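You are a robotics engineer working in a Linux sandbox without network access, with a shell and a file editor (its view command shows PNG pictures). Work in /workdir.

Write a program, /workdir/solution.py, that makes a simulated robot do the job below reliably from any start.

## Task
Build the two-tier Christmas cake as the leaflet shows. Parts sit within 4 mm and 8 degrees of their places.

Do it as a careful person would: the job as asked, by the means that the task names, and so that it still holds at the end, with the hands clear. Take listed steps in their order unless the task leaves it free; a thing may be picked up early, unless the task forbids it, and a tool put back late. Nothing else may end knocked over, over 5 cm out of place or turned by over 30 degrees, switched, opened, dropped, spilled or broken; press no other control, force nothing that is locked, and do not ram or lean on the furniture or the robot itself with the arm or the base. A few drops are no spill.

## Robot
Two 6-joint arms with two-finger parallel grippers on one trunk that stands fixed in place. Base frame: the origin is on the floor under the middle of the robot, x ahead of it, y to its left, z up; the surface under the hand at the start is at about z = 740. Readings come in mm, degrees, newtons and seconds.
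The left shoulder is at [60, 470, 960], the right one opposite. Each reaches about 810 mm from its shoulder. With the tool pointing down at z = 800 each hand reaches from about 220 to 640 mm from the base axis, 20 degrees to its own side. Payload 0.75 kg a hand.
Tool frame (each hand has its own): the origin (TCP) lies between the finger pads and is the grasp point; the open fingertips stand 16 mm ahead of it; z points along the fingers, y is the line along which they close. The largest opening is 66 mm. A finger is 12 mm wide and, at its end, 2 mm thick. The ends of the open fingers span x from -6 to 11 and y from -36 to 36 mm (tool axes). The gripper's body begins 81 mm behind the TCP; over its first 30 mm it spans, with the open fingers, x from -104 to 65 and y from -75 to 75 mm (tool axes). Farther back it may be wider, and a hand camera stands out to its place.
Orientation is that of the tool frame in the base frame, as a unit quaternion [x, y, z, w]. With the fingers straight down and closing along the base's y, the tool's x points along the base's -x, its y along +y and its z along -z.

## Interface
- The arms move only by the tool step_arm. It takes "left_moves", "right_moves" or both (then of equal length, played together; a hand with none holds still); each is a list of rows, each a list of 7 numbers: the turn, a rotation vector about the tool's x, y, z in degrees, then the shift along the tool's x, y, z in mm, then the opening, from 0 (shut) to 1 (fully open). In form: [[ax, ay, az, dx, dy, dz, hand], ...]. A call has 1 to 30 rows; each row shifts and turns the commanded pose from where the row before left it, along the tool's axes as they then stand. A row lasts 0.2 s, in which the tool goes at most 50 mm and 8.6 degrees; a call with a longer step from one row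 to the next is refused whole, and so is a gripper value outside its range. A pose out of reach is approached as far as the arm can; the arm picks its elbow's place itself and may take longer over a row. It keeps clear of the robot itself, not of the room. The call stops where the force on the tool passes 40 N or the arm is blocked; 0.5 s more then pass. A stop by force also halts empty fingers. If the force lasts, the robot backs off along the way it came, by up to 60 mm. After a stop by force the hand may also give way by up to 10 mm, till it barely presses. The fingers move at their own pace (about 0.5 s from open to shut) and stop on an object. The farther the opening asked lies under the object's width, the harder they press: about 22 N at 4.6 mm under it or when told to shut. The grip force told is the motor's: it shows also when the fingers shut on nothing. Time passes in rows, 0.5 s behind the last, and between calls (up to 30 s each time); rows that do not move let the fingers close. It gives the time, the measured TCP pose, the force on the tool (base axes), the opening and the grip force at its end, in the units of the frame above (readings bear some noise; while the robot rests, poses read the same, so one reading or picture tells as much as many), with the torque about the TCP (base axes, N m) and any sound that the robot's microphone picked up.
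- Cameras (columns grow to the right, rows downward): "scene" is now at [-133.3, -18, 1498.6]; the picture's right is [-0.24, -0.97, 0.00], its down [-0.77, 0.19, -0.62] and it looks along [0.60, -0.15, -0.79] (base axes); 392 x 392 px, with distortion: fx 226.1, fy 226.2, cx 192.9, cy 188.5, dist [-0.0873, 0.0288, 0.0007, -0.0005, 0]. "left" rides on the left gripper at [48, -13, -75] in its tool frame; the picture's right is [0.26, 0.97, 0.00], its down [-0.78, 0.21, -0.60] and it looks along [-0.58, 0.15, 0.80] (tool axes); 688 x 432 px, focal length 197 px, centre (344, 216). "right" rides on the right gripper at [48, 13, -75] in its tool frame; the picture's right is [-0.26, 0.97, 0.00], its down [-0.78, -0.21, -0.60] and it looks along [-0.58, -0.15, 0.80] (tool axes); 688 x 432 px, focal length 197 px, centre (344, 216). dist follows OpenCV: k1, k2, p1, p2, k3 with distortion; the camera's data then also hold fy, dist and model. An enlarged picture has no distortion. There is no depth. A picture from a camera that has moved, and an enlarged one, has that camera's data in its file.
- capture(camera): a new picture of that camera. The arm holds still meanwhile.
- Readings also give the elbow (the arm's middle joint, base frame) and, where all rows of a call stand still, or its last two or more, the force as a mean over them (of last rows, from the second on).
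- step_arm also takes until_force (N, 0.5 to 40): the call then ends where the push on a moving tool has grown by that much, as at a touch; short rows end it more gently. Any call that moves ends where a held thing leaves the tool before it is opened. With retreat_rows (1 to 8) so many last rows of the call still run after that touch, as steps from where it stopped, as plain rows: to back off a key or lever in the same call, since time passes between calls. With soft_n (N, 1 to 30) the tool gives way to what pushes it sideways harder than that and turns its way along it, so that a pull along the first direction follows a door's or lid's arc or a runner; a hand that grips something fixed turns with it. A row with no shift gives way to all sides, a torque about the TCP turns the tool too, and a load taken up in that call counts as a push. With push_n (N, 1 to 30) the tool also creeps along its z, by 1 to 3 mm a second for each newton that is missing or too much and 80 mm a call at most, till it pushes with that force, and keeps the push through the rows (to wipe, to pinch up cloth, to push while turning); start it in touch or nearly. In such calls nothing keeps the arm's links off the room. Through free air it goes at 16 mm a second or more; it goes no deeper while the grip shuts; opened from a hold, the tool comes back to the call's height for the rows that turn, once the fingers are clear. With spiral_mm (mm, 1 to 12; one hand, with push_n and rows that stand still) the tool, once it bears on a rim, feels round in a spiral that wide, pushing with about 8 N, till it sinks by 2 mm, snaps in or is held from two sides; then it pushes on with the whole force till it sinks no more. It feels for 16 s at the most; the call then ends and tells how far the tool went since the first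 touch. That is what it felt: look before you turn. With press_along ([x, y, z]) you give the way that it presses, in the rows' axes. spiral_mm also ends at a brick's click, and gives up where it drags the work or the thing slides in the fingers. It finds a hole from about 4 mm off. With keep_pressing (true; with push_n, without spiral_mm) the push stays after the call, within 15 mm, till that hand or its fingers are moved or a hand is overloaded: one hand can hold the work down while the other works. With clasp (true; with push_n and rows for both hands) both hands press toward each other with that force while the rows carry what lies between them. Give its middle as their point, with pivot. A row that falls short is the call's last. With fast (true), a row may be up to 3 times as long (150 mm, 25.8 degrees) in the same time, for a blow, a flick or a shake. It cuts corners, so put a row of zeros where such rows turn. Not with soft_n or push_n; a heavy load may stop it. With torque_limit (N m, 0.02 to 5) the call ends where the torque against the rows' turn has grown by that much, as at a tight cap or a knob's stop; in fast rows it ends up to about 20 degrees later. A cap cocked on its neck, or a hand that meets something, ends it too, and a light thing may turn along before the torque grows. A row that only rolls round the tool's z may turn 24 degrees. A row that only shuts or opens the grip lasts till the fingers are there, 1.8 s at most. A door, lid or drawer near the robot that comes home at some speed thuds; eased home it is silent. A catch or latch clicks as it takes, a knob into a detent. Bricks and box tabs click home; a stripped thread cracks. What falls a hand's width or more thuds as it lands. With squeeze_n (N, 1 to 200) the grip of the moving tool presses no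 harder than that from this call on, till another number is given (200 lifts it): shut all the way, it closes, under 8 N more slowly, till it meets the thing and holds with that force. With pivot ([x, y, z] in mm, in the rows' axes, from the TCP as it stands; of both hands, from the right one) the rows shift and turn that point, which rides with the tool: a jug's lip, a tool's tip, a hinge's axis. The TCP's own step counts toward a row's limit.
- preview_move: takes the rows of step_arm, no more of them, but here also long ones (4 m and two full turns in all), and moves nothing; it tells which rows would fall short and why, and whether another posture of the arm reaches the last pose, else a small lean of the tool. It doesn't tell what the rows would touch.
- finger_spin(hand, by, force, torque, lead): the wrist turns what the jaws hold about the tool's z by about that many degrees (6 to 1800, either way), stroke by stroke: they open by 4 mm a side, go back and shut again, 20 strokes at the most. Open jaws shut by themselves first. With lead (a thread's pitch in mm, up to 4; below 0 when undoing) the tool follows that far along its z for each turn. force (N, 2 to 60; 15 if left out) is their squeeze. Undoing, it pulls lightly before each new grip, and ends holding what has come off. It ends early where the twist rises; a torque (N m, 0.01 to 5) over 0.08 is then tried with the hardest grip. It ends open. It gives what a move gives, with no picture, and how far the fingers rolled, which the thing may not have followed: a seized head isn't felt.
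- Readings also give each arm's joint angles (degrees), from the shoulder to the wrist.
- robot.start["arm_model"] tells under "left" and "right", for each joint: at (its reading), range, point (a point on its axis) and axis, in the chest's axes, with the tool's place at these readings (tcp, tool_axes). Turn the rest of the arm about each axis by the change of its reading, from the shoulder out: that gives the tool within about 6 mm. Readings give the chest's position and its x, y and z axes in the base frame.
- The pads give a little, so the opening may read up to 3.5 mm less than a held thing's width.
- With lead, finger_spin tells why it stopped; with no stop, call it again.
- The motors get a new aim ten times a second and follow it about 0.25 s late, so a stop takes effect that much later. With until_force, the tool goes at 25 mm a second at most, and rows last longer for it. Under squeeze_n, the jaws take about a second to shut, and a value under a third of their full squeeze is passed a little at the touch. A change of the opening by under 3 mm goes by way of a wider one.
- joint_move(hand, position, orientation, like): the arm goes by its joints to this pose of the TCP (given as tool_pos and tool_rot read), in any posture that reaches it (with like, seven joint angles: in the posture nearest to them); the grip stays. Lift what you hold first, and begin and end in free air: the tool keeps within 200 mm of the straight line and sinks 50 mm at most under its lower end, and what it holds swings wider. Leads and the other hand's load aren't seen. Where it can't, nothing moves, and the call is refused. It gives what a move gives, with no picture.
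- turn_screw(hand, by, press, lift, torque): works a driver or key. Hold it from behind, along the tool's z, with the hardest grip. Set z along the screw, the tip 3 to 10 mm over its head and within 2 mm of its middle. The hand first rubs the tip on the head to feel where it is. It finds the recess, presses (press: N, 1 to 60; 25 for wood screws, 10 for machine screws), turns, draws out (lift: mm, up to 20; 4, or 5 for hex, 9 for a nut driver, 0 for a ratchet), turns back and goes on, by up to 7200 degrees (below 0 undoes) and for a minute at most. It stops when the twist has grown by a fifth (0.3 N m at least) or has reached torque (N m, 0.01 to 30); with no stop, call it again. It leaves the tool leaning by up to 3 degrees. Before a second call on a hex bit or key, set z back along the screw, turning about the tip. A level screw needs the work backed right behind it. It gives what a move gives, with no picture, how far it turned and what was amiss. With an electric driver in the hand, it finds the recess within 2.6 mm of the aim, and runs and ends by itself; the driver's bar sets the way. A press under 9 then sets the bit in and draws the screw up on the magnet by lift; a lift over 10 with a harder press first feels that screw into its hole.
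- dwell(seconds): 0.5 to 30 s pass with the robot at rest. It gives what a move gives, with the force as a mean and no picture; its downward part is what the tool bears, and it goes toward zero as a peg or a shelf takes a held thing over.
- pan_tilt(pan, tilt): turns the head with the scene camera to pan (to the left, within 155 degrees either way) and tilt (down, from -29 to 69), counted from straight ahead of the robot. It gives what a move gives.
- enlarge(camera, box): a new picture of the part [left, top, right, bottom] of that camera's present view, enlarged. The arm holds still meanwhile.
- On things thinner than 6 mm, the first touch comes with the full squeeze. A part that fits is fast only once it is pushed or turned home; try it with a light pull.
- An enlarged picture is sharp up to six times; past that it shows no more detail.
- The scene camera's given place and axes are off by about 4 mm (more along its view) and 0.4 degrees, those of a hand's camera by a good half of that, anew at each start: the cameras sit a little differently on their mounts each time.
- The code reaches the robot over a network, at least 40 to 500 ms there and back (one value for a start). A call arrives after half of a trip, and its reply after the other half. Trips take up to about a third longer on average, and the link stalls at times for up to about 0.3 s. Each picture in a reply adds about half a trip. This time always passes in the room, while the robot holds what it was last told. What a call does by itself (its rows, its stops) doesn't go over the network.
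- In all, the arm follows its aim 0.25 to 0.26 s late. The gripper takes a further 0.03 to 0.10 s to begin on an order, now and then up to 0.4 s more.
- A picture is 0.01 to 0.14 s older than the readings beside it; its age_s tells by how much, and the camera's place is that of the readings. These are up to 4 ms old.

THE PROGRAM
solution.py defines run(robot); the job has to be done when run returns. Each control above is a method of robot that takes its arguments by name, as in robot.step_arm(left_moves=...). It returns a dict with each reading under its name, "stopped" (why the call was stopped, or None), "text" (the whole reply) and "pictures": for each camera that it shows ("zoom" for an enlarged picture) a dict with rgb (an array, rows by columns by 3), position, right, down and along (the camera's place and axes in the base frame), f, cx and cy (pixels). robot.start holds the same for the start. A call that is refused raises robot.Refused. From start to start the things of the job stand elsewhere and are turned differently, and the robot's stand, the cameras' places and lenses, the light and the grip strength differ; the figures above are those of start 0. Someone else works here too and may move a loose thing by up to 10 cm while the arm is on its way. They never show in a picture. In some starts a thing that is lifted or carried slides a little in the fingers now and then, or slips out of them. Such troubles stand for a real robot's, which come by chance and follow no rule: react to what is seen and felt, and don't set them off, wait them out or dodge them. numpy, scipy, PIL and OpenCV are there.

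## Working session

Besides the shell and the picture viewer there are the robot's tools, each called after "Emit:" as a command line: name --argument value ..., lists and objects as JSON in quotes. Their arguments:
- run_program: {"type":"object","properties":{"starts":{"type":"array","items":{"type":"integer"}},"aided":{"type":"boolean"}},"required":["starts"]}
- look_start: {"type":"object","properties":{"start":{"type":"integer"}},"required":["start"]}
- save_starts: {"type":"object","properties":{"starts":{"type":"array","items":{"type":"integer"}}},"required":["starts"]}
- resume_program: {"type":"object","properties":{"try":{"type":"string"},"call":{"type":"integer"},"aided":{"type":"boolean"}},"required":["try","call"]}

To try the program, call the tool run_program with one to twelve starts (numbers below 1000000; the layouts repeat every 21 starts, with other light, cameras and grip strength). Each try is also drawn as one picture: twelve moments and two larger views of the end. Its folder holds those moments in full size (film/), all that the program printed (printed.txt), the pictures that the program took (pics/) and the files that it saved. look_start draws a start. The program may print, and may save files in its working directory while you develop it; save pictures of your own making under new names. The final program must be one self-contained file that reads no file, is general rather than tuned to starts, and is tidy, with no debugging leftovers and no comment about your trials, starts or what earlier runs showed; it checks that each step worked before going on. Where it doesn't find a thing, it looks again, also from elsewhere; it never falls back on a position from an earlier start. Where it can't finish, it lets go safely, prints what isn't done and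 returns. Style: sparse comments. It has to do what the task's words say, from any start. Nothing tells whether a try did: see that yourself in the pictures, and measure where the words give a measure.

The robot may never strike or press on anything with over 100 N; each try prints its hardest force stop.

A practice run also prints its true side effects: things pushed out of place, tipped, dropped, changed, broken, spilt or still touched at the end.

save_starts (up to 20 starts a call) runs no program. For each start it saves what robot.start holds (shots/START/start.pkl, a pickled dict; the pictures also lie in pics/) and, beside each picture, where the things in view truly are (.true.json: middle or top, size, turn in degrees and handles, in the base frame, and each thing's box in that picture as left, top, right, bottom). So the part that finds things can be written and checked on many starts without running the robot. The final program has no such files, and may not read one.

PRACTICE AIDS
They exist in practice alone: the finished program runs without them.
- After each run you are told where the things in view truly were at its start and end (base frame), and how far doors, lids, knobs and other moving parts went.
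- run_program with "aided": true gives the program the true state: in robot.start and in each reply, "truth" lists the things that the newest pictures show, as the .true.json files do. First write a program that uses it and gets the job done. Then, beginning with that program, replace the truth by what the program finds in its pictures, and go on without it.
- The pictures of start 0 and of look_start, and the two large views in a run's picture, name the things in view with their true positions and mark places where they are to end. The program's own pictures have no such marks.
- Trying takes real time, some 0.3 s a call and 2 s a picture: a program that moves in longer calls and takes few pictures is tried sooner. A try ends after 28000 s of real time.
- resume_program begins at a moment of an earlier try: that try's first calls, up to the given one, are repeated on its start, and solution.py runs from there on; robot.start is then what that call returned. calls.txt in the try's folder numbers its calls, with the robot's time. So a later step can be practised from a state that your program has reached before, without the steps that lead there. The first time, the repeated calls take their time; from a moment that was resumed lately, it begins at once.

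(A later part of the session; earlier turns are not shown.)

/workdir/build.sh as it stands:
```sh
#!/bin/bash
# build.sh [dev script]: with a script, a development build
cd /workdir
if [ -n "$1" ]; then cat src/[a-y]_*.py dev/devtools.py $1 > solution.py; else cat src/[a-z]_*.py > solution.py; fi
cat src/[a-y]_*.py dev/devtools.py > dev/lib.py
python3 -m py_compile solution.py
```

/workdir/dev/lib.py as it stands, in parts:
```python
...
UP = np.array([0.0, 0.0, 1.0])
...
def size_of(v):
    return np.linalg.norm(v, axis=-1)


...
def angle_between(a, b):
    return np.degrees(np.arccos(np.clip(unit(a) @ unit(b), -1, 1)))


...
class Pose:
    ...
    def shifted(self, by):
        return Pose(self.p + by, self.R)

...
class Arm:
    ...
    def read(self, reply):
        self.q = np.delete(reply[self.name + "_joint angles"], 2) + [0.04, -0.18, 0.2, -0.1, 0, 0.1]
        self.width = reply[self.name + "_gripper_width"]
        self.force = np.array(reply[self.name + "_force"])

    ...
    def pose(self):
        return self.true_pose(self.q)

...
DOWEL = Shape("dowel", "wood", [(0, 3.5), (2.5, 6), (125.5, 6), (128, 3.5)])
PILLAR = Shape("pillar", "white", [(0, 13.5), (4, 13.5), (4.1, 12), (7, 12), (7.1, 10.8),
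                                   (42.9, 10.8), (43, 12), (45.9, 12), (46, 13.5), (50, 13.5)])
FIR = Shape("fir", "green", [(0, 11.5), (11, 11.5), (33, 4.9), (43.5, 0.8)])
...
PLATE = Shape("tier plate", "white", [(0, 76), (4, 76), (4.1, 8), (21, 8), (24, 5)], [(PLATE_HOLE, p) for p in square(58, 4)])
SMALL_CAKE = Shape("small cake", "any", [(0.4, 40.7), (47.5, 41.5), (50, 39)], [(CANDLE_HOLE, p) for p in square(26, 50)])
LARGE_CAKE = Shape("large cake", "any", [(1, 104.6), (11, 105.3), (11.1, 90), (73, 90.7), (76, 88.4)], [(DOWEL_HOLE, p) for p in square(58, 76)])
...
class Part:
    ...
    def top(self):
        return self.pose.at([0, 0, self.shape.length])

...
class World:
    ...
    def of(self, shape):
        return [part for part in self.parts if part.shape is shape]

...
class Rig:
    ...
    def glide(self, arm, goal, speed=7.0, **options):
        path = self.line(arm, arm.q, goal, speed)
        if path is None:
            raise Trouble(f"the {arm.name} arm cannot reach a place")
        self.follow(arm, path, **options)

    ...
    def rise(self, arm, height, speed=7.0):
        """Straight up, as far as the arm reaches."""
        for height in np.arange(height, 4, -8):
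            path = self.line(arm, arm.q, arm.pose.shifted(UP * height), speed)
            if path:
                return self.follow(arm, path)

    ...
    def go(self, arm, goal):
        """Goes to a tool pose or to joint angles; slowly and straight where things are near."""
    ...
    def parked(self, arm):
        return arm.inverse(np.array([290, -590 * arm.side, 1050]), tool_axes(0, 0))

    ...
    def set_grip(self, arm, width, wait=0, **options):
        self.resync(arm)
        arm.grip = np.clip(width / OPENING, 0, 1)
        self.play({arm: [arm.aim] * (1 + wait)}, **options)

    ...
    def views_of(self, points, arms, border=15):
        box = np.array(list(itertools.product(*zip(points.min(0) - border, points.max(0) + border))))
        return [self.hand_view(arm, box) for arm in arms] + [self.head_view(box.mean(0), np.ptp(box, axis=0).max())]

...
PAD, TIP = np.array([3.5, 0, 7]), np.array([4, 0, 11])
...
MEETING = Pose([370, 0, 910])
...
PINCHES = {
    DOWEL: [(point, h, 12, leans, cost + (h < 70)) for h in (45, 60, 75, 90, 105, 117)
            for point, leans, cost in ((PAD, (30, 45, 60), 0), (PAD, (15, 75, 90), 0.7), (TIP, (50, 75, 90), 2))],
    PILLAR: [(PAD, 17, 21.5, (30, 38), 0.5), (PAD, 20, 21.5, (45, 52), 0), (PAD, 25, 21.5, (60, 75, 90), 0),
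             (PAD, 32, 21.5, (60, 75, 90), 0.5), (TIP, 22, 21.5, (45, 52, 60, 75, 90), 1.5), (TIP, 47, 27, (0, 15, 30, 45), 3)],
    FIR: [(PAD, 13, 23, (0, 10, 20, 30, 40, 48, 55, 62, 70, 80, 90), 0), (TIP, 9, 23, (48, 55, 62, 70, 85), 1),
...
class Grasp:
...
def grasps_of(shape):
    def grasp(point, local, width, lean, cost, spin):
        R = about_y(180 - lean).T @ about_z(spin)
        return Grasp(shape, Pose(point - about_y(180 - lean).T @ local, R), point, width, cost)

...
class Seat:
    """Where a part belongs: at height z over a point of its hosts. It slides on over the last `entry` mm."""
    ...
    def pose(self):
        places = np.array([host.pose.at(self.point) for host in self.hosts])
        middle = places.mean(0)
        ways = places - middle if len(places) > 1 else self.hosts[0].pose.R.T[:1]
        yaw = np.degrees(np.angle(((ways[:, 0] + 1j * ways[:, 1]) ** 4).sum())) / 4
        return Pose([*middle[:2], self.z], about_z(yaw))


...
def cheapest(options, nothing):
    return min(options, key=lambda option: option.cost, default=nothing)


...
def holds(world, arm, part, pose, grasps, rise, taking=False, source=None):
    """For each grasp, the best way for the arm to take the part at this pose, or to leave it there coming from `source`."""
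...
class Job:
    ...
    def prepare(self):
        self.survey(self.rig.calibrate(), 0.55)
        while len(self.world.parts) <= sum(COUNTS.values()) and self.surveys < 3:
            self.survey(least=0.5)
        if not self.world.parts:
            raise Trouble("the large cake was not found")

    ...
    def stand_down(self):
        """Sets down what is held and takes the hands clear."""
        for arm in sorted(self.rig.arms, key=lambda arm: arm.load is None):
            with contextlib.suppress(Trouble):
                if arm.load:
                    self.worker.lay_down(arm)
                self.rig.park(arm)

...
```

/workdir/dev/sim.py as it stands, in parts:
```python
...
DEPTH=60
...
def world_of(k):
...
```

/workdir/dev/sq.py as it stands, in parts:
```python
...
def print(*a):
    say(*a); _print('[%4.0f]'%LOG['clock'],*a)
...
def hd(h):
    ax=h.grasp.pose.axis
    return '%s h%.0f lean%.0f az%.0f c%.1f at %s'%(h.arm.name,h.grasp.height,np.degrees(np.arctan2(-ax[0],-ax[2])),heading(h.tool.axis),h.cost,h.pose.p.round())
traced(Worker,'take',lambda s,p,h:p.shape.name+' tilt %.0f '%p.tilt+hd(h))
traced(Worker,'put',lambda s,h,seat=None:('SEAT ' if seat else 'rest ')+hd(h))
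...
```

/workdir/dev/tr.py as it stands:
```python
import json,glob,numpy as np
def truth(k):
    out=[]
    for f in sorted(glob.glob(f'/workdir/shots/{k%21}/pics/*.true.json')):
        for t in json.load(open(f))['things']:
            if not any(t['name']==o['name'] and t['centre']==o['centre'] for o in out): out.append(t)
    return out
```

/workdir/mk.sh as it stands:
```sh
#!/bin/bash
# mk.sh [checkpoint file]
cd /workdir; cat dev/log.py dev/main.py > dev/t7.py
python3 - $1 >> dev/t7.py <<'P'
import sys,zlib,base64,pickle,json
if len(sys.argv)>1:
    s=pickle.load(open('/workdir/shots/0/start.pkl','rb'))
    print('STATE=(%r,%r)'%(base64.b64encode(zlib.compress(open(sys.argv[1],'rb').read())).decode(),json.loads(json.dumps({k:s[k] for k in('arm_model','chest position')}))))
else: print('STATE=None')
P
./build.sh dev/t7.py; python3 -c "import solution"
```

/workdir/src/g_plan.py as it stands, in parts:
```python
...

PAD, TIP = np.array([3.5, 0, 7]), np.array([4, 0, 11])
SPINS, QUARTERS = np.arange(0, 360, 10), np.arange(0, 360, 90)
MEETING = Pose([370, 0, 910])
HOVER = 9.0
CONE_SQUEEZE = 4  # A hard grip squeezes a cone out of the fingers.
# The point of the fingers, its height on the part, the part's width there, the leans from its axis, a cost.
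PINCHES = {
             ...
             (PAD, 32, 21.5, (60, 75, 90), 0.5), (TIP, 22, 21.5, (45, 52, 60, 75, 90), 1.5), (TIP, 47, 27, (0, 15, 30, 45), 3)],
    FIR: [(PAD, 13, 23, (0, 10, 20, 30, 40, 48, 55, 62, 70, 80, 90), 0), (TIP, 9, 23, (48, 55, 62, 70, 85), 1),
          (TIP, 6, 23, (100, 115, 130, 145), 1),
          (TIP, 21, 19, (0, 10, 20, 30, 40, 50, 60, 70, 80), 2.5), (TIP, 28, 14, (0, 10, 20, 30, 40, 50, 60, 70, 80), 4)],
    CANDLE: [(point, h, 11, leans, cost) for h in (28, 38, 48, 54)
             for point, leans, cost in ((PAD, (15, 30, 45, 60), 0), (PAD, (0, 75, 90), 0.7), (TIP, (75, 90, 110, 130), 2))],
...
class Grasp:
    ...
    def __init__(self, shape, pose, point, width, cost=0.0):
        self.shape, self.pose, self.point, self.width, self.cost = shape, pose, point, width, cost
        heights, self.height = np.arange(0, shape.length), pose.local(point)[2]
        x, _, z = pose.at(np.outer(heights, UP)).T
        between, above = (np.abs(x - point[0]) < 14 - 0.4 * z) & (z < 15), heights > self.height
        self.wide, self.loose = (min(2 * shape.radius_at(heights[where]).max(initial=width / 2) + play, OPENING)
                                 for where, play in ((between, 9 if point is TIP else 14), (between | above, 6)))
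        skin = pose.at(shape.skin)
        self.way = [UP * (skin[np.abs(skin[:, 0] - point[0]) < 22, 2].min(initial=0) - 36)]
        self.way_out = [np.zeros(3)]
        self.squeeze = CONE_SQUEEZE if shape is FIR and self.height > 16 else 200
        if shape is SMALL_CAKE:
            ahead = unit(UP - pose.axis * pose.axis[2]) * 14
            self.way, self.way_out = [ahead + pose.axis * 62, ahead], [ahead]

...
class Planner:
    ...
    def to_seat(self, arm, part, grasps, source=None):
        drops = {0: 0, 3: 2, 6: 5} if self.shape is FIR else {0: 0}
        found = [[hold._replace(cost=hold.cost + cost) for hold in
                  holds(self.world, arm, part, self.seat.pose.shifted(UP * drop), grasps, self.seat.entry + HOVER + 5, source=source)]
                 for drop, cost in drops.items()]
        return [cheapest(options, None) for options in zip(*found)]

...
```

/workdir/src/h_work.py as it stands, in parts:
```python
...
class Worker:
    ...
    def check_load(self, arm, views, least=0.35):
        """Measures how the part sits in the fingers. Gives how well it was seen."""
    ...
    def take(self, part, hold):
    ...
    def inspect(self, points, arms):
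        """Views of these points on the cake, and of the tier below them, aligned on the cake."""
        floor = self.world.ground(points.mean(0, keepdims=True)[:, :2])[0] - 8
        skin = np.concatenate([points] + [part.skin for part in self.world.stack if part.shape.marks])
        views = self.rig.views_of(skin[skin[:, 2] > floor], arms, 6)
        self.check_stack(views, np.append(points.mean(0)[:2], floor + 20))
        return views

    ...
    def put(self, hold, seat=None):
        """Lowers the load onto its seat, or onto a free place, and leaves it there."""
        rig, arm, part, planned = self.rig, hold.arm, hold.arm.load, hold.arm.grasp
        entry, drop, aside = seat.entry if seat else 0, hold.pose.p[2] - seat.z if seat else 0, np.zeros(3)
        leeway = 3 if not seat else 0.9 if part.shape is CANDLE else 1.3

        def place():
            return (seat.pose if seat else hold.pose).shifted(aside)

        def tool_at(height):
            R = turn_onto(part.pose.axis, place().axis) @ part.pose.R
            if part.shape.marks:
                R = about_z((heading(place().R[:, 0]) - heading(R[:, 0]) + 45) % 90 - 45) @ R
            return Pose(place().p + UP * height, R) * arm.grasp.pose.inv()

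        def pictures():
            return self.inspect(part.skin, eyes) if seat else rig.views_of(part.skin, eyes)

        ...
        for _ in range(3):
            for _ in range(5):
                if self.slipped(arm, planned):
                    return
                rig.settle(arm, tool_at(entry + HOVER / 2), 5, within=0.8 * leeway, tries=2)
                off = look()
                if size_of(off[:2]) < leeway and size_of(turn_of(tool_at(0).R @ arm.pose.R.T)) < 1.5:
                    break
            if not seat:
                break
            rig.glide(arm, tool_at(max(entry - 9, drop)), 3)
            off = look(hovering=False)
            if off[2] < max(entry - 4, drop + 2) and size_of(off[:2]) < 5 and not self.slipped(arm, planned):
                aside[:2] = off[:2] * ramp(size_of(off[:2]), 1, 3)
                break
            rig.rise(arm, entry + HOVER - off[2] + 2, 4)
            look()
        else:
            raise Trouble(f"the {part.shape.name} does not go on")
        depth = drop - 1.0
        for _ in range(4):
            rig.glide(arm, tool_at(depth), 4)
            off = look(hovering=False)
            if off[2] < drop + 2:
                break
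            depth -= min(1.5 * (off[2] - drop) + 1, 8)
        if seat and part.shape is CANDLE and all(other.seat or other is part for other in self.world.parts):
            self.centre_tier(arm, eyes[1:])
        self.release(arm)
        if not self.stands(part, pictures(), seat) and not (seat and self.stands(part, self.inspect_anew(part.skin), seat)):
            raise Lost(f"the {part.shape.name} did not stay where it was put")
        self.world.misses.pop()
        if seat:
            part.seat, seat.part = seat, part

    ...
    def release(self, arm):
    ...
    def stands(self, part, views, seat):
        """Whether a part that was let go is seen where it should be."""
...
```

```bash
cd /workdir; cat dev/sim.py; ls dev/w*.pkl; sed -n 190,290p src/a_core.py
```

```text
from lib import *
from tr import truth
import pickle,sys,os,types
DEPTH=60
st=pickle.load(open('../shots/0/start.pkl','rb'))
def world_of(k):
    if os.path.exists(f'w{k}.pkl'):
        w=load(f'w{k}.pkl')['world']
        w.misses=[]; w.phantoms=[]
        return w
    w=World(); T=truth(k)
    for t in T:
        s={'large':LARGE_CAKE,'dowel':DOWEL,'pillar':PILLAR,'fir':FIR,'candle':CANDLE}[[n for n in ('large','dowel','pillar','fir','candle') if n in t['name']][0]]
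        R=about_z(t['yaw']+(45 if s is LARGE_CAKE else -90))@about_y(t['tilt'] if t['tilt']>20 else 0)
        w.parts.append(Part(s,Pose(np.array(t['centre'])-R[:,2]*s.length/2,R)))
    c=w.of(CANDLE); w.parts.append(Part(CANDLE,c[2].pose.shifted(c[1].pose.p-c[0].pose.p)))
    d=np.mean([p.pose.p for p in w.of(DOWEL)],0); w.boards=[Pose([d[0]-105,d[1],740])]
    return w
def desc(h):
    g=h.grasp; loc=g.pose.local(g.point); ax=g.pose.axis
    return '%s h%.0f l%.0f c%.1f'%(h.arm.name[0].upper(),loc[2],np.degrees(np.arctan2(-ax[0],-ax[2]))*-1,h.cost)
def simulate(k,only=None):
    w=world_of(k); rig=Rig(types.SimpleNamespace(start=st),w); cake=w.of(LARGE_CAKE)[0]
    def fill(seats):
        out=[]
        for seat in sorted(seats,key=lambda s:-size_of(s.pose.p[:2]-rig.right.shoulder[:2])):
            loose=[p for p in w.of(seat.shape) if p.seat is None]; t=time.time()
            if not loose or (only and seat.shape.name not in only):
                part=loose[0] if loose else Part(seat.shape,seat.pose); part.pose=seat.pose; part.seat=seat; seat.part=part
                if not loose: w.parts.append(part)
                continue
            line=''
            for leg in range(4):
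                P=Planner(rig,seat); best=P.pick(loose)
                if not np.isfinite(best[0]): line+=' NONE'; part=loose[0]; break
                _,part,take=best; arm=take.arm; line+=' [%.1f] take%s %s'%(best[0],'(ly)' if part.tilt>20 else '',desc(take))
                arm.load,arm.grasp=part,take.grasp; part.pose=MEETING.shifted([0,0,200])
                way=P.way_on(arm)
                if way.kind=='hand over':
                    line+=' hand(%.1f) '%way.cost; arm.load=None; arm=way.taker.arm; arm.load,arm.grasp=part,way.taker.grasp; way=P.way_on(arm)
                arm.load=None
                if way.kind is None: line+=' STUCK'; break
                line+=' %s %s'%(way.kind,desc(way.hold) if way.kind=='seat' else way.hold.pose.p.round()); part.pose=way.hold.pose
                if way.kind=='seat': line+=' +%.0f'%(way.hold.pose.p[2]-seat.z) if seat.shape is FIR else ''; break
            part.pose=seat.pose; part.seat=seat; seat.part=part
            print(k,seat.shape.name,line,'%.0fs'%(time.time()-t),flush=True)
        return [s.part for s in seats]
    dowels=fill([Seat(DOWEL,[cake],m.p,816-DEPTH,DEPTH) for _,m in LARGE_CAKE.marks])
    fill([Seat(PILLAR,[d],UP*128,816,128-DEPTH) for d in dowels])
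    plate,=fill([Seat(PLATE,dowels,UP*128,866,15)])
    small,=fill([Seat(SMALL_CAKE,[plate],UP*24,870,20)])
    fill([Seat(FIR,[d],UP*128,870,11) for d in dowels])
    fill([Seat(CANDLE,[small],m.p,903.5,16.5) for _,m in SMALL_CAKE.marks])
if __name__=='__main__':
    for k in sys.argv[1].split(','): simulate(int(k),sys.argv[2].split(',') if len(sys.argv)>2 else None)
dev/w0.pkl
dev/w10.pkl
dev/w11.pkl
dev/w12.pkl
dev/w13.pkl
dev/w14.pkl
dev/w15.pkl
dev/w16.pkl
dev/w18.pkl
dev/w19.pkl
dev/w2.pkl
dev/w20.pkl
dev/w3.pkl
dev/w4.pkl
dev/w5.pkl
dev/w6.pkl
dev/w7.pkl
dev/w8.pkl
dev/w9.pkl
    sections, points = np.array(sections, float), []
    for a, b in zip(sections, sections[1:]):
        count = int((a[0] - b[0]) / spacing(a[0])) + 1
        for z, x0, x1, y0, y1 in np.linspace(a, b, count + 1)[:count + int(b[0] == sections[-1, 0])]:
            xs, ys = (np.linspace(u, v, int((v - u) / spacing(z)) + 2) for u, v in ((x0, x1), (y0, y1)))
            points += [(x, y, z) for x in xs for y in ys if z == sections[0, 0] or x in (x0, x1) or y in (y0, y1)]
    return np.array(points)


FINGER = hull_points([(15.5, -1, 9, 0, 2), (0, -7, 13.5, 1.5, 9), (-20, -15, 19.5, 3.5, 17), (-42, -23.5, 26.5, 5.5, 26.5),
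                      (-55, -27, 28, 6.5, 27), (-78, -20, 20, 7, 27)], lambda z: 7 - z / 6)
RAIL = hull_points([(-72, -11, 11, -75, 75), (-81, -21, 21, -75, 75), (-98, -31, 31, -75, 75), (-105, -31, 25, -75, 75)], lambda z: 19)
CAMERA = hull_points([(-69, 42, 58, 2, 24), (-80, 36, 62, 2, 24), (-90, 42, 58, 2, 24)], lambda z: 14)
CAMERA_BOX = hull_points([(-95.5, -103, -99, -21, 21), (-114, -111, -60, -21, 21), (-135, -78, -35, -21, 21)], lambda z: 18)
WRIST = hull_points([(-105, -40, 25, -28, 28), (-170, -36, 26, -30, 30), (-235, -36, 36, -38, 38)], lambda z: 26)


class Arm:
    def __init__(self, name, start):
        self.name, self.side = name, 1 if name == "right" else -1
        self.shoulder = np.array(start["arm_model"][name]["point"][1]) + np.round(start["chest position"])
        across = unit([-0.2563 * self.side, 0.9666, 0])
        along = unit([-0.5763, -0.1528 * self.side, 0.8028])
        self.mount = Pose([47.6, 12.7 * self.side, -74.8], np.array([across, np.cross(along, across), along]).T)
        self.set_errors(np.zeros(len(ARM_DOUBT)))
        self.read(start)
        self.aim, self.in_step = self.q, False
        self.learnt, self.last_run = np.zeros((2, 6)), None
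        self.grip = 1.0
        self.load = self.grasp = None

    def set_errors(self, e):
        self.errors = e
        self.base = Pose(e[6:9]) * STILL.turned(turn([e[9], e[10], 0]), self.shoulder)
        self.eye = Pose(self.mount.p + e[11:14], turn(e[14:17]) @ self.mount.R)

    def read(self, reply):
        self.q = np.delete(reply[self.name + "_joint angles"], 2) + [0.04, -0.18, 0.2, -0.1, 0, 0.1]
        self.width = reply[self.name + "_gripper_width"]
        self.force = np.array(reply[self.name + "_force"])

    def links(self, q):
        R = about_z(self.side * q[0]) @ about_y(q[1])
        elbow = self.shoulder + R @ [ELBOW_OFFSET, 0, UPPER_ARM]
        R = R @ about_y(q[2])
        wrist = elbow + R[:, 2] * FOREARM
        R = R @ about_z(self.side * q[3]) @ about_y(q[4]) @ about_z(self.side * q[5])
        return elbow, wrist, Pose(wrist + R[:, 2] * HAND, R)

    def forward(self, q):
        return self.links(q)[2]

    def inverse(self, p, R):
        """Joint angles for one tool pose or many, not a number where they are too far."""
        x, y, z = np.moveaxis(p - R[..., 2] * HAND - self.shoulder, -1, 0)
        upper, crank = np.hypot(UPPER_ARM, ELBOW_OFFSET), np.arctan2(ELBOW_OFFSET, UPPER_ARM)
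        bend = (x * x + y * y + z * z - upper ** 2 - FOREARM ** 2) / (2 * upper * FOREARM)
        bend = np.arccos(np.where(np.abs(bend) <= 1, bend, np.nan))
        lift = np.arctan2(np.hypot(x, y), z) - np.arctan2(FOREARM * np.sin(bend), upper + FOREARM * np.cos(bend))
        a, b = np.arctan2(y, x), (lift + bend)[..., None]
        outward = np.cos(a)[..., None] * R[..., 0, :] + np.sin(a)[..., None] * R[..., 1, :]
        across = np.cos(a) * R[..., 1, 2] - np.sin(a) * R[..., 0, 2]
        under, along = np.cos(b) * outward - np.sin(b) * R[..., 2, :], np.sin(b) * outward + np.cos(b) * R[..., 2, :]
        return np.degrees(np.stack([self.side * a, lift - crank, bend + crank, self.side * np.arctan2(across, under[..., 2]),
                                    np.arccos(np.clip(along[..., 2], -1, 1)),
                                    self.side * np.arctan2(along[..., 1], -along[..., 0])], -1))

    def true_pose(self, q):
        return self.base * self.forward(q + self.errors[:6])

    @property
    def pose(self):
        return self.true_pose(self.q)

    def readings(self, p, R):
        """The joint readings at which the tool truly has these poses."""
        return self.inverse(self.base.local(p), self.base.R.T @ R) - self.errors[:6]

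    def joints_for(self, pose):
        q = self.readings(pose.p, pose.R)
        return q if np.all(q > JOINT_LOW) and np.all(q < JOINT_HIGH) else None

    def hand_pieces(self, width):
        finger = FINGER + [0, width / 2, 0]
        return [finger, finger * [1, -1, 1], RAIL, CAMERA * [1, self.side, 1], CAMERA_BOX, WRIST]

    def hand(self, width):
        return np.concatenate(self.hand_pieces(width))

    def pieces(self, q):
        """Points on the fingers, the rest of the hand and the forearm."""
        elbow, wrist, _ = self.links(q)
        pose, square = self.true_pose(q), np.concatenate([np.eye(3), -np.eye(3)]) * 42
        forearm = (np.linspace(wrist, elbow, 8)[:, None] + square).reshape(-1, 3)
        return [pose.at(piece) for piece in self.hand_pieces(self.width)] + [forearm]

    def body(self, q):
        load = [(self.true_pose(q) * self.grasp.pose).at(self.load.shape.skin)] if self.load else []
        return np.concatenate(self.pieces(q) + load)

    def edges(self, q):
```

```bash
cd /workdir/dev; cat > fs.py <<'E'
from sim import *
import lib
def stack(k):
    w=world_of(k); rig=Rig(types.SimpleNamespace(start=st),w); cake=w.of(LARGE_CAKE)[0]
    def fill(seats):
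        for seat in seats:
            loose=[p for p in w.of(seat.shape) if p.seat is None]
            part=loose[0] if loose else Part(seat.shape,seat.pose); part.pose=seat.pose; part.seat=seat; seat.part=part
            if not loose: w.parts.append(part)
        return [s.part for s in seats]
    dowels=fill([Seat(DOWEL,[cake],m.p,816-DEPTH,DEPTH) for _,m in LARGE_CAKE.marks])
    fill([Seat(PILLAR,[d],UP*128,816,128-DEPTH) for d in dowels])
    plate,=fill([Seat(PLATE,dowels,UP*128,866,15)])
    small,=fill([Seat(SMALL_CAKE,[plate],UP*24,870,20)])
    return w,rig,sorted([Seat(FIR,[d],UP*128,870,14) for d in dowels],key=lambda s:-size_of(s.pose.p-rig.right.shoulder)),fill
if __name__=='__main__':
  lib.PINCHES[FIR]=[(TIP,12,23,range(0,100,5),0)]
  gs=grasps_of(FIR)
  for k in map(int,sys.argv[1].split(',')):
    w,rig,seats,fill=stack(k); print(k,w.stack[0].pose.p.round())
    for seat in seats:
        line=''
        for H in (12,16,20,23,28,33):
            hs=[cheapest(holds(w,arm,Part(FIR,MEETING),seat.pose.shifted(UP*(H-12)),gs,28-(H-12)),None) for arm in rig.arms]
            line+=' |%d '%H+' '.join('%s%.0f:%.1f'%(h.arm.name[0].upper(),angle_between(-h.grasp.pose.axis,UP),h.cost) for h in hs if np.isfinite(h.cost))
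        print('  ',(seat.pose.p-w.stack[0].pose.p)[:2].round(),line); fill([seat])
E
python3 fs.py 2,6,8,9,11,12,15,3
```

```text
Traceback (most recent call last):
  File "/workdir/dev/fs.py", line 20, in <module>
    w,rig,seats,fill=stack(k); print(k,w.stack[0].pose.p.round())
                     ~~~~~^^^
  File "/workdir/dev/fs.py", line 11, in stack
    dowels=fill([Seat(DOWEL,[cake],m.p,816-DEPTH,DEPTH) for _,m in LARGE_CAKE.marks])
  File "/workdir/dev/fs.py", line 7, in fill
    loose=[p for p in w.of(seat.shape) if p.seat is None]
                                          ^^^^^^
AttributeError: 'Part' object has no attribute 'seat'
```

```bash
cd /workdir/dev; sed -i "s/        w.misses=\[\]; w.phantoms=\[\]/        w.misses=[]; w.phantoms=[]\n        for p in w.parts: p.seat=None/" sim.py; python3 fs.py 2,6,8,9,11,12,15,3
```

```text
2 [ 540. -162.  740.]
   [36. 45.]  |12  |16  |20  |23  |28 R15:8.4 |33 R15:5.3
   [ 45. -37.]  |12 R75:5.8 |16 R80:5.6 |20 R80:5.5 |23 R80:5.5 |28 R80:5.4 |33 R15:4.5
   [-45.  36.]  |12 L60:3.0 R5:1.9 |16 L60:1.1 R10:1.1 |20 L55:1.0 R10:0.7 |23 L55:0.5 R15:0.3 |28 L55:0.0 R20:0.0 |33 L55:0.0 R20:0.0
   [-37. -45.]  |12 R10:2.2 |16 R15:1.1 |20 R15:0.8 |23 R20:0.3 |28 R20:0.0 |33 R20:0.0
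6 [ 555. -223.  740.]
   [44. 38.]  |12  |16  |20  |23 R10:6.8 |28 R10:6.2 |33 R15:4.3
   [ 38. -44.]  |12 R15:2.7 |16 R20:1.7 |20 R20:1.7 |23 R20:1.7 |28 R0:1.5 |33 R0:1.2
   [-38.  44.]  |12 L70:6.7 R5:1.9 |16 L75:4.7 R10:1.1 |20 L75:4.4 R10:0.7 |23 L75:3.9 R15:0.3 |28 L75:3.5 R20:0.0 |33 L75:3.3 R20:0.0
   [-44. -38.]  |12 R10:2.2 |16 R15:1.1 |20 R15:0.8 |23 R20:0.3 |28 R20:0.0 |33 R20:0.0
8 [ 570. -211.  740.]
   [44. 37.]  |12  |16  |20  |23  |28 R15:8.7 |33 R15:5.8
   [ 37. -44.]  |12 R30:3.5 |16 R65:3.6 |20 R65:3.6 |23 R65:3.6 |28 R65:3.5 |33 R45:3.8
   [-38.  44.]  |12 L70:6.3 R5:1.9 |16 L75:4.4 R10:1.1 |20 L75:4.2 R10:0.7 |23 L75:3.7 R15:0.3 |28 L70:3.5 R20:0.0 |33 L70:3.4 R20:0.0
   [-44. -38.]  |12 R10:2.2 |16 R15:1.1 |20 R15:0.8 |23 R20:0.3 |28 R20:0.0 |33 R20:0.0
9 [ 524. -154.  740.]
   [40. 42.]  |12  |16  |20  |23  |28 R15:7.5 |33 R15:4.3
   [ 42. -40.]  |12 R25:2.9 |16 R20:2.0 |20 R20:2.0 |23 R20:2.0 |28 R20:2.1 |33 R5:2.3
   [-42.  40.]  |12 L45:3.0 R5:1.9 |16 L45:1.1 R10:1.1 |20 L45:1.0 R10:0.7 |23 L50:0.5 R15:0.3 |28 L50:0.0 R20:0.0 |33 L45:0.0 R20:0.0
   [-40. -42.]  |12 R10:2.2 |16 R15:1.1 |20 R15:0.8 |23 R20:0.3 |28 R20:0.0 |33 R20:0.0
11 [ 511. -179.  740.]
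   [39. 43.]  |12 R5:9.1 |16 R5:7.6 |20 R5:6.8 |23 R5:5.2 |28 R5:4.5 |33 R10:3.3
   [ 43. -39.]  |12 R5:1.9 |16 R15:1.1 |20 R10:0.7 |23 R10:0.3 |28 R10:0.3 |33 R10:0.2
   [-43.  39.]  |12 L50:3.0 R5:1.9 |16 L50:1.1 R75:1.1 |20 L50:1.0 R10:0.7 |23 L55:0.5 R15:0.3 |28 L55:0.0 R20:0.0 |33 L55:0.0 R20:0.0
   [-39. -43.]  |12 R10:2.2 |16 R15:1.1 |20 R15:0.8 |23 R20:0.3 |28 R20:0.0 |33 R20:0.0
12 [ 507. -165.  740.]
   [37. 44.]  |12 L75:10.1 R5:12.3 |16 L80:9.6 R5:11.0 |20 L80:9.5 R5:10.4 |23 L80:9.5 R10:5.9 |28 L80:9.4 R10:5.1 |33 L80:9.9 R10:3.3
   [ 44. -37.]  |12 R5:1.9 |16 R15:1.2 |20 R15:0.9 |23 R10:0.7 |28 R10:0.7 |33 R5:0.4
   [-44.  37.]  |12 L45:3.0 R5:1.9 |16 L45:1.1 R75:1.1 |20 L45:1.0 R10:0.7 |23 L50:0.5 R15:0.3 |28 L50:0.0 R20:0.0 |33 L50:0.0 R20:0.0
   [-37. -44.]  |12 R10:2.2 |16 R15:1.1 |20 R15:0.8 |23 R20:0.3 |28 R20:0.0 |33 R20:0.0
15 [ 511. -109.  740.]
   [36. 46.]  |12 L75:6.6 |16 L80:6.4 |20 L80:6.3 |23 L80:6.3 |28 L80:6.2 R15:13.6 |33 L80:6.7 R20:6.3
   [ 46. -36.]  |12 R35:3.8 |16 R35:4.1 |20 R35:4.1 |23 R35:4.1 |28 R35:4.1 |33 R40:4.1
   [-46.  36.]  |12 L35:3.0 R5:1.9 |16 L35:1.1 R15:1.1 |20 L35:1.0 R10:0.7 |23 L35:0.5 R15:0.3 |28 L35:0.0 R20:0.0 |33 L35:0.0 R20:0.0
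   [-36. -46.]  |12 R10:2.2 |16 R15:1.1 |20 R15:0.8 |23 R20:0.3 |28 R20:0.0 |33 R20:0.0
3 [ 577. -211.  740.]
   [41. 41.]  |12  |16  |20  |23  |28  |33 R20:6.3
   [ 41. -41.]  |12 R60:5.9 |16 R60:5.9 |20 R60:5.9 |23 R60:5.9 |28 R80:5.8 |33 R60:6.2
   [-41.  41.]  |12 L80:12.6 R5:1.9 |16 L75:5.6 R10:1.1 |20 L75:4.6 R10:0.7 |23 L75:4.2 R15:0.3 |28 L75:3.7 R20:0.0 |33 L75:3.6 R20:0.0
   [-41. -41.]  |12 R10:2.2 |16 R15:1.1 |20 R15:0.8 |23 R20:0.3 |28 R20:0.0 |33 R20:0.0
```

```bash
cd /workdir; python3 - <<'E'
import re
def sub(f,a,b):
    s=open(f).read(); assert s.count(a)==1,(f,a,s.count(a)); open(f,'w').write(s.replace(a,b))
g='src/g_plan.py'
sub(g,"PAD, TIP = np.array([3.5, 0, 7]), np.array([4, 0, 11])\n","PAD, TIP, *CORNERS = np.array([[3.5, 0, 7], [4, 0, 11], [7, 0, 12], [1, 0, 12]])\n")
sub(g,"CONE_SQUEEZE = 4  # A hard grip squeezes a cone out of the fingers.\n","")
sub(g,"""    FIR: [(PAD, 13, 23, (0, 10, 20, 30, 40, 48, 55, 62, 70, 80, 90), 0), (TIP, 9, 23, (48, 55, 62, 70, 85), 1),
          (TIP, 6, 23, (100, 115, 130, 145), 1),
          (TIP, 21, 19, (0, 10, 20, 30, 40, 50, 60, 70, 80), 2.5), (TIP, 28, 14, (0, 10, 20, 30, 40, 50, 60, 70, 80), 4)],
""","""    FIR: [(TIP, 10, 23, (0, 10, 20), 0), (TIP, 11.5, 23, (30, 40, 50, 60, 70, 80, 90), 0), (TIP, 6, 23, (100, 115, 130, 145), 1),
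          *((corner, 10.5, 23, (10, 15, 20), 2) for corner in CORNERS), (TIP, 22, 19, (0, 15, 30, 45, 60, 75), 12)],
""")
sub(g,"9 if point is TIP else 14","9 if point[2] > PAD[2] else 14")
sub(g,"        self.squeeze = CONE_SQUEEZE if shape is FIR and self.height > 16 else 200\n","        self.squeeze = 200 if shape is not FIR else 2 if self.height > 16 else 6  # A hard grip presses a cone out.\n")
sub(g,"{0: 0, 3: 2, 6: 5} if","{0: 0, 5: 0.3, 10: 1.2, 15: 3, 20: 5} if")
sub(g,"holds(self.world, arm, part, self.seat.pose.shifted(UP * drop), grasps, self.seat.entry + HOVER + 5, source=source)]",
      "holds(self.world, arm, part, self.seat.pose.shifted(UP * drop), grasps,\n                        max(self.seat.entry - drop, 0) + HOVER + 5, source=source)]")
h='src/h_work.py'
sub(h,"""        entry, drop, aside = seat.entry if seat else 0, hold.pose.p[2] - seat.z if seat else 0, np.zeros(3)
""","""        drop, aside = hold.pose.p[2] - seat.z if seat else 0, np.zeros(3)
        entry = max(seat.entry, drop) if seat else 0
        guided = entry - drop > 3
""")
sub(h,"""            if not seat:
                break
            rig.glide(arm, tool_at(max(entry - 9, drop)), 3)""","""            if not guided:
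                break
            rig.glide(arm, tool_at(max(entry - 9, drop)), 3)""")
sub(h,"""            if off[2] < drop + 2:
                break
            depth -= min(1.5 * (off[2] - drop) + 1, 8)
""","""            if off[2] >= drop + 2:
                depth -= min(1.5 * (off[2] - drop) + 1, 8)
            elif guided or size_of(off[:2]) < leeway:
                break
""")
E
cat dev/log.py > dev/sq.py; cat >> dev/sq.py <<'E'
def run(robot):
    job=Job(robot); w=job.world; rig=job.rig; k=job.worker
    job.prepare()
    k.inspect=lambda points,arms: rig.views_of(np.concatenate([points,points-UP*40]),arms)
    k.inspect_anew=lambda points: k.inspect(points,[])
    dowel=min(w.of(DOWEL),key=lambda d:d.pose.p[1]); dowel.seat=True
    last=None
    for n,(sq,pt,lean,drop) in enumerate(((6,TIP,20,10),(6,CORNERS[0],15,15),(200,TIP,40,20),(6,CORNERS[1],15,20),(6,TIP,60,20),(2,TIP,20,15),(200,CORNERS[0],15,20),(6,TIP,40,24))):
        gs=[g for g in grasps_of(FIR) if g.point is pt and g.height<15 and abs(angle_between(-g.pose.axis,UP)-lean)<3]
        for g in gs: g.squeeze=sq
        P=[last] if last in w.parts else [p for p in w.of(FIR) if p.tilt<8]
        seat=Seat(FIR,[dowel],UP*128,dowel.top[2]-14,14)
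        opts=[(h.cost+o.cost,i,p,h) for i,p in enumerate(P) for arm in rig.arms for h,o in zip(holds(w,arm,p,p.pose,gs,30,taking=True),holds(w,arm,p,seat.pose.shifted(UP*drop),gs,15)) if np.isfinite(h.cost+o.cost)]
        if not opts: print('no option',n); continue
        c,_,p,h=min(opts,key=lambda o:o[:2]); arm=h.arm; W=[]; last=p; p.seat=None
        try:
            k.take(p,h); W.append(arm.width); h0=arm.grasp.height; a0=arm.grasp.pose.axis; up=arm.pose
            for i in range(2):
                rig.go(arm,rig.parked(arm)); W.append(arm.width)
                rig.go(arm,up); W.append(arm.width)
            q=k.check_load(arm,rig.views_of(p.skin,[arm]))
            print('SQ',sq,pt[0],hd(h)[:18],W[::2],'h %.1f>%.1f turn %.1f'%(h0,arm.grasp.height,angle_between(a0,arm.grasp.pose.axis)))
            o,=holds(w,arm,p,seat.pose.shifted(UP*drop),[arm.grasp],15)
            k.put(o,seat); print('  drop',drop,'off',(p.pose.p-seat.pose.p).round(1),'tilt %.0f'%p.tilt, bool(arm.load))
        except Trouble as t:
            print('T',sq,pt[0],drop,hd(h)[:18],W,str(t)[-60:],(p.pose.p-seat.pose.p).round(1)); arm.load=None
            if p in w.parts: w.parts.remove(p)
            try: rig.set_grip(arm,40); rig.rise(arm,60)
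            except Trouble: pass
    job.stand_down()
E
./build.sh dev/sq.py; cd dev; python3 sim.py 2,3,6,8,9,11,15 fir
```

```text
2 fir  [11.6] take R h10 l-15 c0.0 seat R h10 l-15 c9.6 +15 6s
2 fir  [10.2] take L h12 l-30 c0.0 set down [322. -56. 740.] [6.2] take R h12 l-40 c0.0 seat R h12 l-40 c6.2 +0 6s
2 fir  [1.8] take L h11 l-50 c0.4 seat L h11 l-50 c1.4 +5 1s
2 fir  [5.4] take L h10 l-0 c0.0 set down [310.  -2. 740.] [1.4] take R h12 l-30 c0.0 seat R h12 l-30 c1.4 +5 4s
3 fir  [12.1] take R h10 l-20 c0.0 seat R h10 l-20 c10.1 +15 4s
3 fir  [6.2] take R h12 l-40 c0.0 seat R h12 l-40 c6.2 +0 3s
3 fir  [5.4] take L h10 l-0 c0.0 set down [310.  -2. 740.] [1.4] take R h12 l-30 c0.0 seat R h12 l-30 c1.4 +5 6s
3 fir  [5.4] take L h10 l-0 c0.0 set down [310.  -2. 740.] [1.4] take R h12 l-30 c0.0 seat R h12 l-30 c1.4 +5 3s
6 fir  [9.6] take R h10 l-15 c0.0 seat R h10 l-15 c7.6 +20 3s
6 fir  [2.8] take R h12 l-40 c0.3 seat R h12 l-40 c2.4 +5 1s
6 fir  [5.4] take L h10 l-0 c0.0 set down [310.  -2. 740.] [1.4] take R h12 l-30 c0.0 seat R h12 l-30 c1.4 +5 5s
8 fir  [12.0] take R h10 l-20 c0.0 seat R h10 l-20 c10.0 +15 3s
8 fir  [4.5] take R h12 l-40 c0.8 seat R h12 l-40 c3.8 +0 2s
8 fir  [5.4] take L h12 l-30 c0.0 set down [310.  -2. 740.] [1.4] take R h12 l-30 c0.0 seat R h12 l-30 c1.4 +5 4s
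8 fir  [5.4] take L h12 l-30 c0.0 set down [310.  -2. 740.] [1.4] take R h12 l-30 c0.0 seat R h12 l-30 c1.4 +5 3s
9 fir  [9.7] take R h10 l-15 c0.0 seat R h10 l-15 c7.7 +20 5s
9 fir  [2.5] take R h12 l-30 c0.0 seat R h12 l-30 c2.5 +5 1s
9 fir  [5.2] take L h12 l-40 c3.0 seat L h12 l-40 c2.2 +5 6s
9 fir  [5.4] take L h10 l-0 c0.0 set down [418.  58. 758.] [1.4] take R h12 l-30 c0.0 seat R h12 l-30 c1.4 +5 5s
11 fir  [8.0] take R h10 l-10 c0.0 seat R h10 l-10 c6.0 +10 4s
11 fir  [3.2] take R h11 l-50 c1.0 seat R h11 l-50 c2.2 +5 1s
11 fir  [2.5] take L h11 l-50 c1.2 seat L h11 l-50 c1.4 +5 1s
11 fir  [15.4] take(ly) L h6 l-115 c0.0 set down [442.  31. 772.] [4.4] take(ly) R h12 l70 c0.5 seat R h12 l70 c3.1 +5 3s
15 fir  [7.8] take L h11 l-60 c0.1 seat L h11 l-60 c7.7 +0 4s
15 fir  [4.3] take R h12 l-30 c0.0 seat R h12 l-30 c4.3 +0 2s
15 fir  [1.4] take L h12 l-40 c0.0 seat L h12 l-40 c1.4 +5 1s
15 fir  [15.3] take(ly) L h6 l-115 c0.0 set down [310. -23. 754.] [4.3] take(ly) R h12 l-80 c0.3 seat R h12 l-80 c3.9 +5 4s
```

Emit:
run_program --starts '[6,11]'

```text
start 6: the program ran to its end; ended at 541 s after 287 calls; force stops 0; side effects: none; picture: runs/024_start6/film.png
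truly, at the start (base frame, mm): large iced cake middle [553.0, -226.0, 778.0], turned -95.0 degrees; cake dowel middle [600.0, 108.0, 807.0], turned -90.0 degrees; cake pillar middle [506.0, 205.0, 765.0], turned -132.0 degrees; sugar fir middle [317.0, 37.0, 762.0], turned -25.0 degrees; cake candle middle [388.0, 108.0, 776.0], turned -90.0 degrees; cake dowel middle [600.0, 56.0, 807.0], turned -90.0 degrees; cake pillar middle [622.0, 186.0, 765.0], turned -106.0 degrees; sugar fir middle [330.0, 167.0, 762.0], turned -143.0 degrees; cake candle middle [388.0, 56.0, 776.0], turned -90.0 degrees; cake dowel middle [600.0, 4.0, 807.0], turned -90.0 degrees; cake pillar middle [438.0, 0.0, 783.0], turned -89.0 degrees; sugar fir middle [416.0, 171.0, 762.0], turned -91.0 degrees; cake candle middle [390.0, 6.0, 776.0], turned -90.0 degrees; cake dowel middle [600.0, -48.0, 807.0], turned -90.0 degrees; cake pillar middle [472.0, 100.0, 783.0], turned -143.0 degrees; sugar fir middle [659.0, -50.0, 762.0], turned 18.0 degrees
truly, at the end (base frame, mm): large iced cake middle [553.0, -226.0, 778.0], turned -95.0 degrees; cake dowel middle [600.0, 108.0, 807.0], turned -90.0 degrees; cake pillar middle [506.0, 205.0, 765.0], turned -132.0 degrees; sugar fir middle [600.0, -48.0, 907.0], turned -94.0 degrees; cake dowel middle [600.0, 56.0, 807.0], turned -90.0 degrees; cake pillar middle [622.0, 186.0, 765.0], turned -106.0 degrees; sugar fir middle [600.0, -48.0, 878.0], turned 144.0 degrees; cake dowel middle [600.0, 4.0, 807.0], turned -90.0 degrees; cake pillar middle [438.0, 0.0, 783.0], turned -89.0 degrees; sugar fir middle [416.0, 171.0, 762.0], turned -91.0 degrees; cake dowel middle [600.0, -48.0, 807.0], turned -90.0 degrees; cake pillar middle [472.0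, 100.0, 783.0], turned -143.0 degrees; sugar fir middle [659.0, -50.0, 762.0], turned 18.0 degrees; tier plate middle [366.0, -483.0, 770.0], turned 6.0 degrees; small iced cake middle [361.0, -224.0, 765.0], turned -172.0 degrees; plate board middle [482.0, -488.0, 749.0], turned -85.0 degrees
[  69] calibrated on 15 pictures, misfit 0.18 px
[ 107] no option 0
[ 107] no option 1
[ 215] SQ 200 4.0 right h12 lean40 a [20.7, 20.5, 20.5] h 13.2>17.0 turn 0.6
[ 266]   drop 20 off [-2.6  0.3  2.3] tilt 2 False
[ 266] no option 3
[ 355] SQ 6 4.0 left h11 lean60 az [22.3, 21.1, 21.1] h 8.0>8.3 turn 0.2
[ 387] T 6 4.0 20 left h11 lean60 az [22.3, 22.3, 21.1, 21.1, 21.1] the fir did not stay where it was put [ 0.5 -0.5 21.5]
[ 393] no option 5
[ 393] no option 6
[ 468] SQ 6 4.0 right h12 lean40 a [21.5, 21.0, 21.0] h 12.3>14.9 turn 0.6
[ 524]   drop 24 off [ 0.3 -0.2 -0.9] tilt 1 False

start 11: the program ran to its end; ended at 307 s after 233 calls; force stops 0; side effects: none; picture: runs/024_start11/film.png
truly, at the start (base frame, mm): large iced cake middle [509.0, -175.0, 778.0], turned -87.0 degrees; cake dowel middle [550.0, 158.0, 807.0], turned -90.0 degrees; cake pillar middle [410.0, 235.0, 765.0], turned 8.0 degrees; sugar fir middle [460.0, 245.0, 762.0], turned 141.0 degrees; cake candle middle [338.0, 158.0, 776.0], turned -90.0 degrees; cake dowel middle [550.0, 106.0, 807.0], turned -90.0 degrees; cake pillar middle [613.0, 218.0, 765.0], turned 114.0 degrees; sugar fir middle [250.0, 170.0, 748.0], turned 125.0 degrees; cake candle middle [338.0, 106.0, 776.0], turned -90.0 degrees; cake dowel middle [550.0, 54.0, 807.0], turned -90.0 degrees; cake pillar middle [448.0, 60.0, 783.0], turned -177.0 degrees; sugar fir middle [279.0, -14.0,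 762.0], turned -135.0 degrees; cake candle middle [340.0, 56.0, 776.0], turned -90.0 degrees; cake dowel middle [550.0, 2.0, 807.0], turned -90.0 degrees; cake pillar middle [612.0, 68.0, 765.0], turned 129.0 degrees; sugar fir middle [468.0, 137.0, 780.0], turned 54.0 degrees
truly, at the end (base frame, mm): large iced cake middle [509.0, -175.0, 778.0], turned -87.0 degrees; cake dowel middle [550.0, 158.0, 807.0], turned -90.0 degrees; cake pillar middle [410.0, 235.0, 765.0], turned 8.0 degrees; sugar fir middle [548.0, 1.0, 907.0], turned -157.0 degrees; cake candle middle [338.0, 158.0, 776.0], turned -90.0 degrees; cake dowel middle [550.0, 106.0, 807.0], turned -90.0 degrees; cake pillar middle [613.0, 218.0, 765.0], turned 114.0 degrees; sugar fir middle [250.0, 170.0, 748.0], turned 125.0 degrees; cake candle middle [338.0, 106.0, 776.0], turned -90.0 degrees; cake dowel middle [550.0, 54.0, 807.0], turned -90.0 degrees; cake pillar middle [448.0, 60.0, 783.0], turned -177.0 degrees; sugar fir middle [279.0, -14.0, 762.0], turned -135.0 degrees; cake candle middle [340.0, 56.0, 776.0], turned -90.0 degrees; cake dowel middle [550.0, 2.0, 807.0], turned -90.0 degrees; cake pillar middle [612.0, 68.0, 765.0], turned 129.0 degrees; sugar fir middle [549.0, 2.0, 878.0], turned 76.0 degrees
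[  56] calibrated on 16 pictures, misfit 0.18 px
[  86] no option 0
[  86] no option 1
[ 136] SQ 200 4.0 left h12 lean40 az [21.8, 21.8, 21.8] h 9.4>9.2 turn 0.1
[ 175] T 200 4.0 20 left h12 lean40 az [21.8, 21.8, 21.8, 21.8, 21.8] the fir did not stay where it was put [-0.2  0.4 19.1]
[ 179] no option 3
[ 241] SQ 6 4.0 left h11 lean60 az [22.5, 21.1, 21.2] h 8.4>8.5 turn 0.6
[ 276] T 6 4.0 20 left h11 lean60 az [22.5, 21.1, 21.1, 21.2, 21.2] the fir did not stay where it was put [ 0.  -0.6 13.2]
[ 281] no option 5
[ 281] no option 6
[ 295] T 6 4.0 24 right h12 lean40 a [] a fir is not where it was [-289.5  174.3 -117. ]
```

```bash
cd /workdir; python3 - <<'E'
def sub(f,a,b):
    s=open(f).read(); assert s.count(a)==1,(f,a,s.count(a)); open(f,'w').write(s.replace(a,b))
h='src/h_work.py'
sub(h,"""        self.release(arm)
        if not self.stands(part, pictures(), seat)""","""        self.release(arm)
        part.pose = part.pose.shifted(-UP * drop)
        if not self.stands(part, pictures(), seat)""")
E
./mk.sh; cd dev; sed -n 1,80p fake.py | head -90 | cut -c1-200 | sed -n 1,30p; (timeout 500 python3 fake.py 3 > /tmp/f3.txt 2>&1 &  timeout 500 python3 fake.py 8 > /tmp/f8.txt 2>&1; wait); tail -n 4 /tmp/f3.txt /tmp/f8.txt
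```

```text
"""Control-flow test: kinematic robot, perfect vision."""
import sys,types,os,pickle,traceback
sys.path.insert(0,'/workdir/dev')
import lib
from lib import *
from sim import world_of,st,desc
class Ref(Exception): pass
class Fake:
    Refused=Ref
    def __init__(s): s.start=st; s.calls=0; s.pics=0; s.t=0
    def bind(s,rig):
        s.rig=rig; s.q={a.name:a.q.copy() for a in rig.arms}; s.cmd={a.name:a.forward(a.q) for a in rig.arms}; s.w={a.name:66 for a in rig.arms}; s.want={}
    def reply(s):
        r=dict(stopped=None,clock=s.t)
        for n in s.q:
            r[n+'_joint angles']=np.insert(s.q[n]-[0.04,-0.18,0.2,-0.1,0,0.1],2,0); r[n+'_gripper_width']=s.w[n]; r[n+'_force']=[0,0,0]
        s.calls+=1; return r
    def drive(s,a,aim):
        l=a.learnt; a.learnt=l*0; lo,hi=a.edges(s.q[a.name]); a.learnt=l
        s.q[a.name]=np.clip(s.q[a.name],aim-hi,aim-lo)
    def step_arm(s,left_moves=None,right_moves=None,**k):
        for a,rows in zip(s.rig.arms,(left_moves,right_moves)):
            for r in rows or []:
                if size_of(r[:3])>8.6 or size_of(r[3:6])>50: raise Ref('row steps farther')
                s.cmd[a.name]=s.cmd[a.name]*Pose(r[3:6],turn(r[:3])); c=s.cmd[a.name]; aim=a.inverse(c.p,c.R)
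                if not np.isfinite(aim).all(): print('  !! out of reach'); continue
                s.drive(a,aim); s.w[a.name]=r[6]*66 if r[6]>0 else s.want.get(a.name,0)
        s.t+=0.2*len(left_moves or right_moves)+0.7
        return s.reply()
    def joint_move(s,hand,position,like,orientation):
==> /tmp/f3.txt <==
the cake is built
3 calls 383 pics 511 t 1378 cpu 64

==> /tmp/f8.txt <==
the cake is built
8 calls 368 pics 494 t 1313 cpu 54
```

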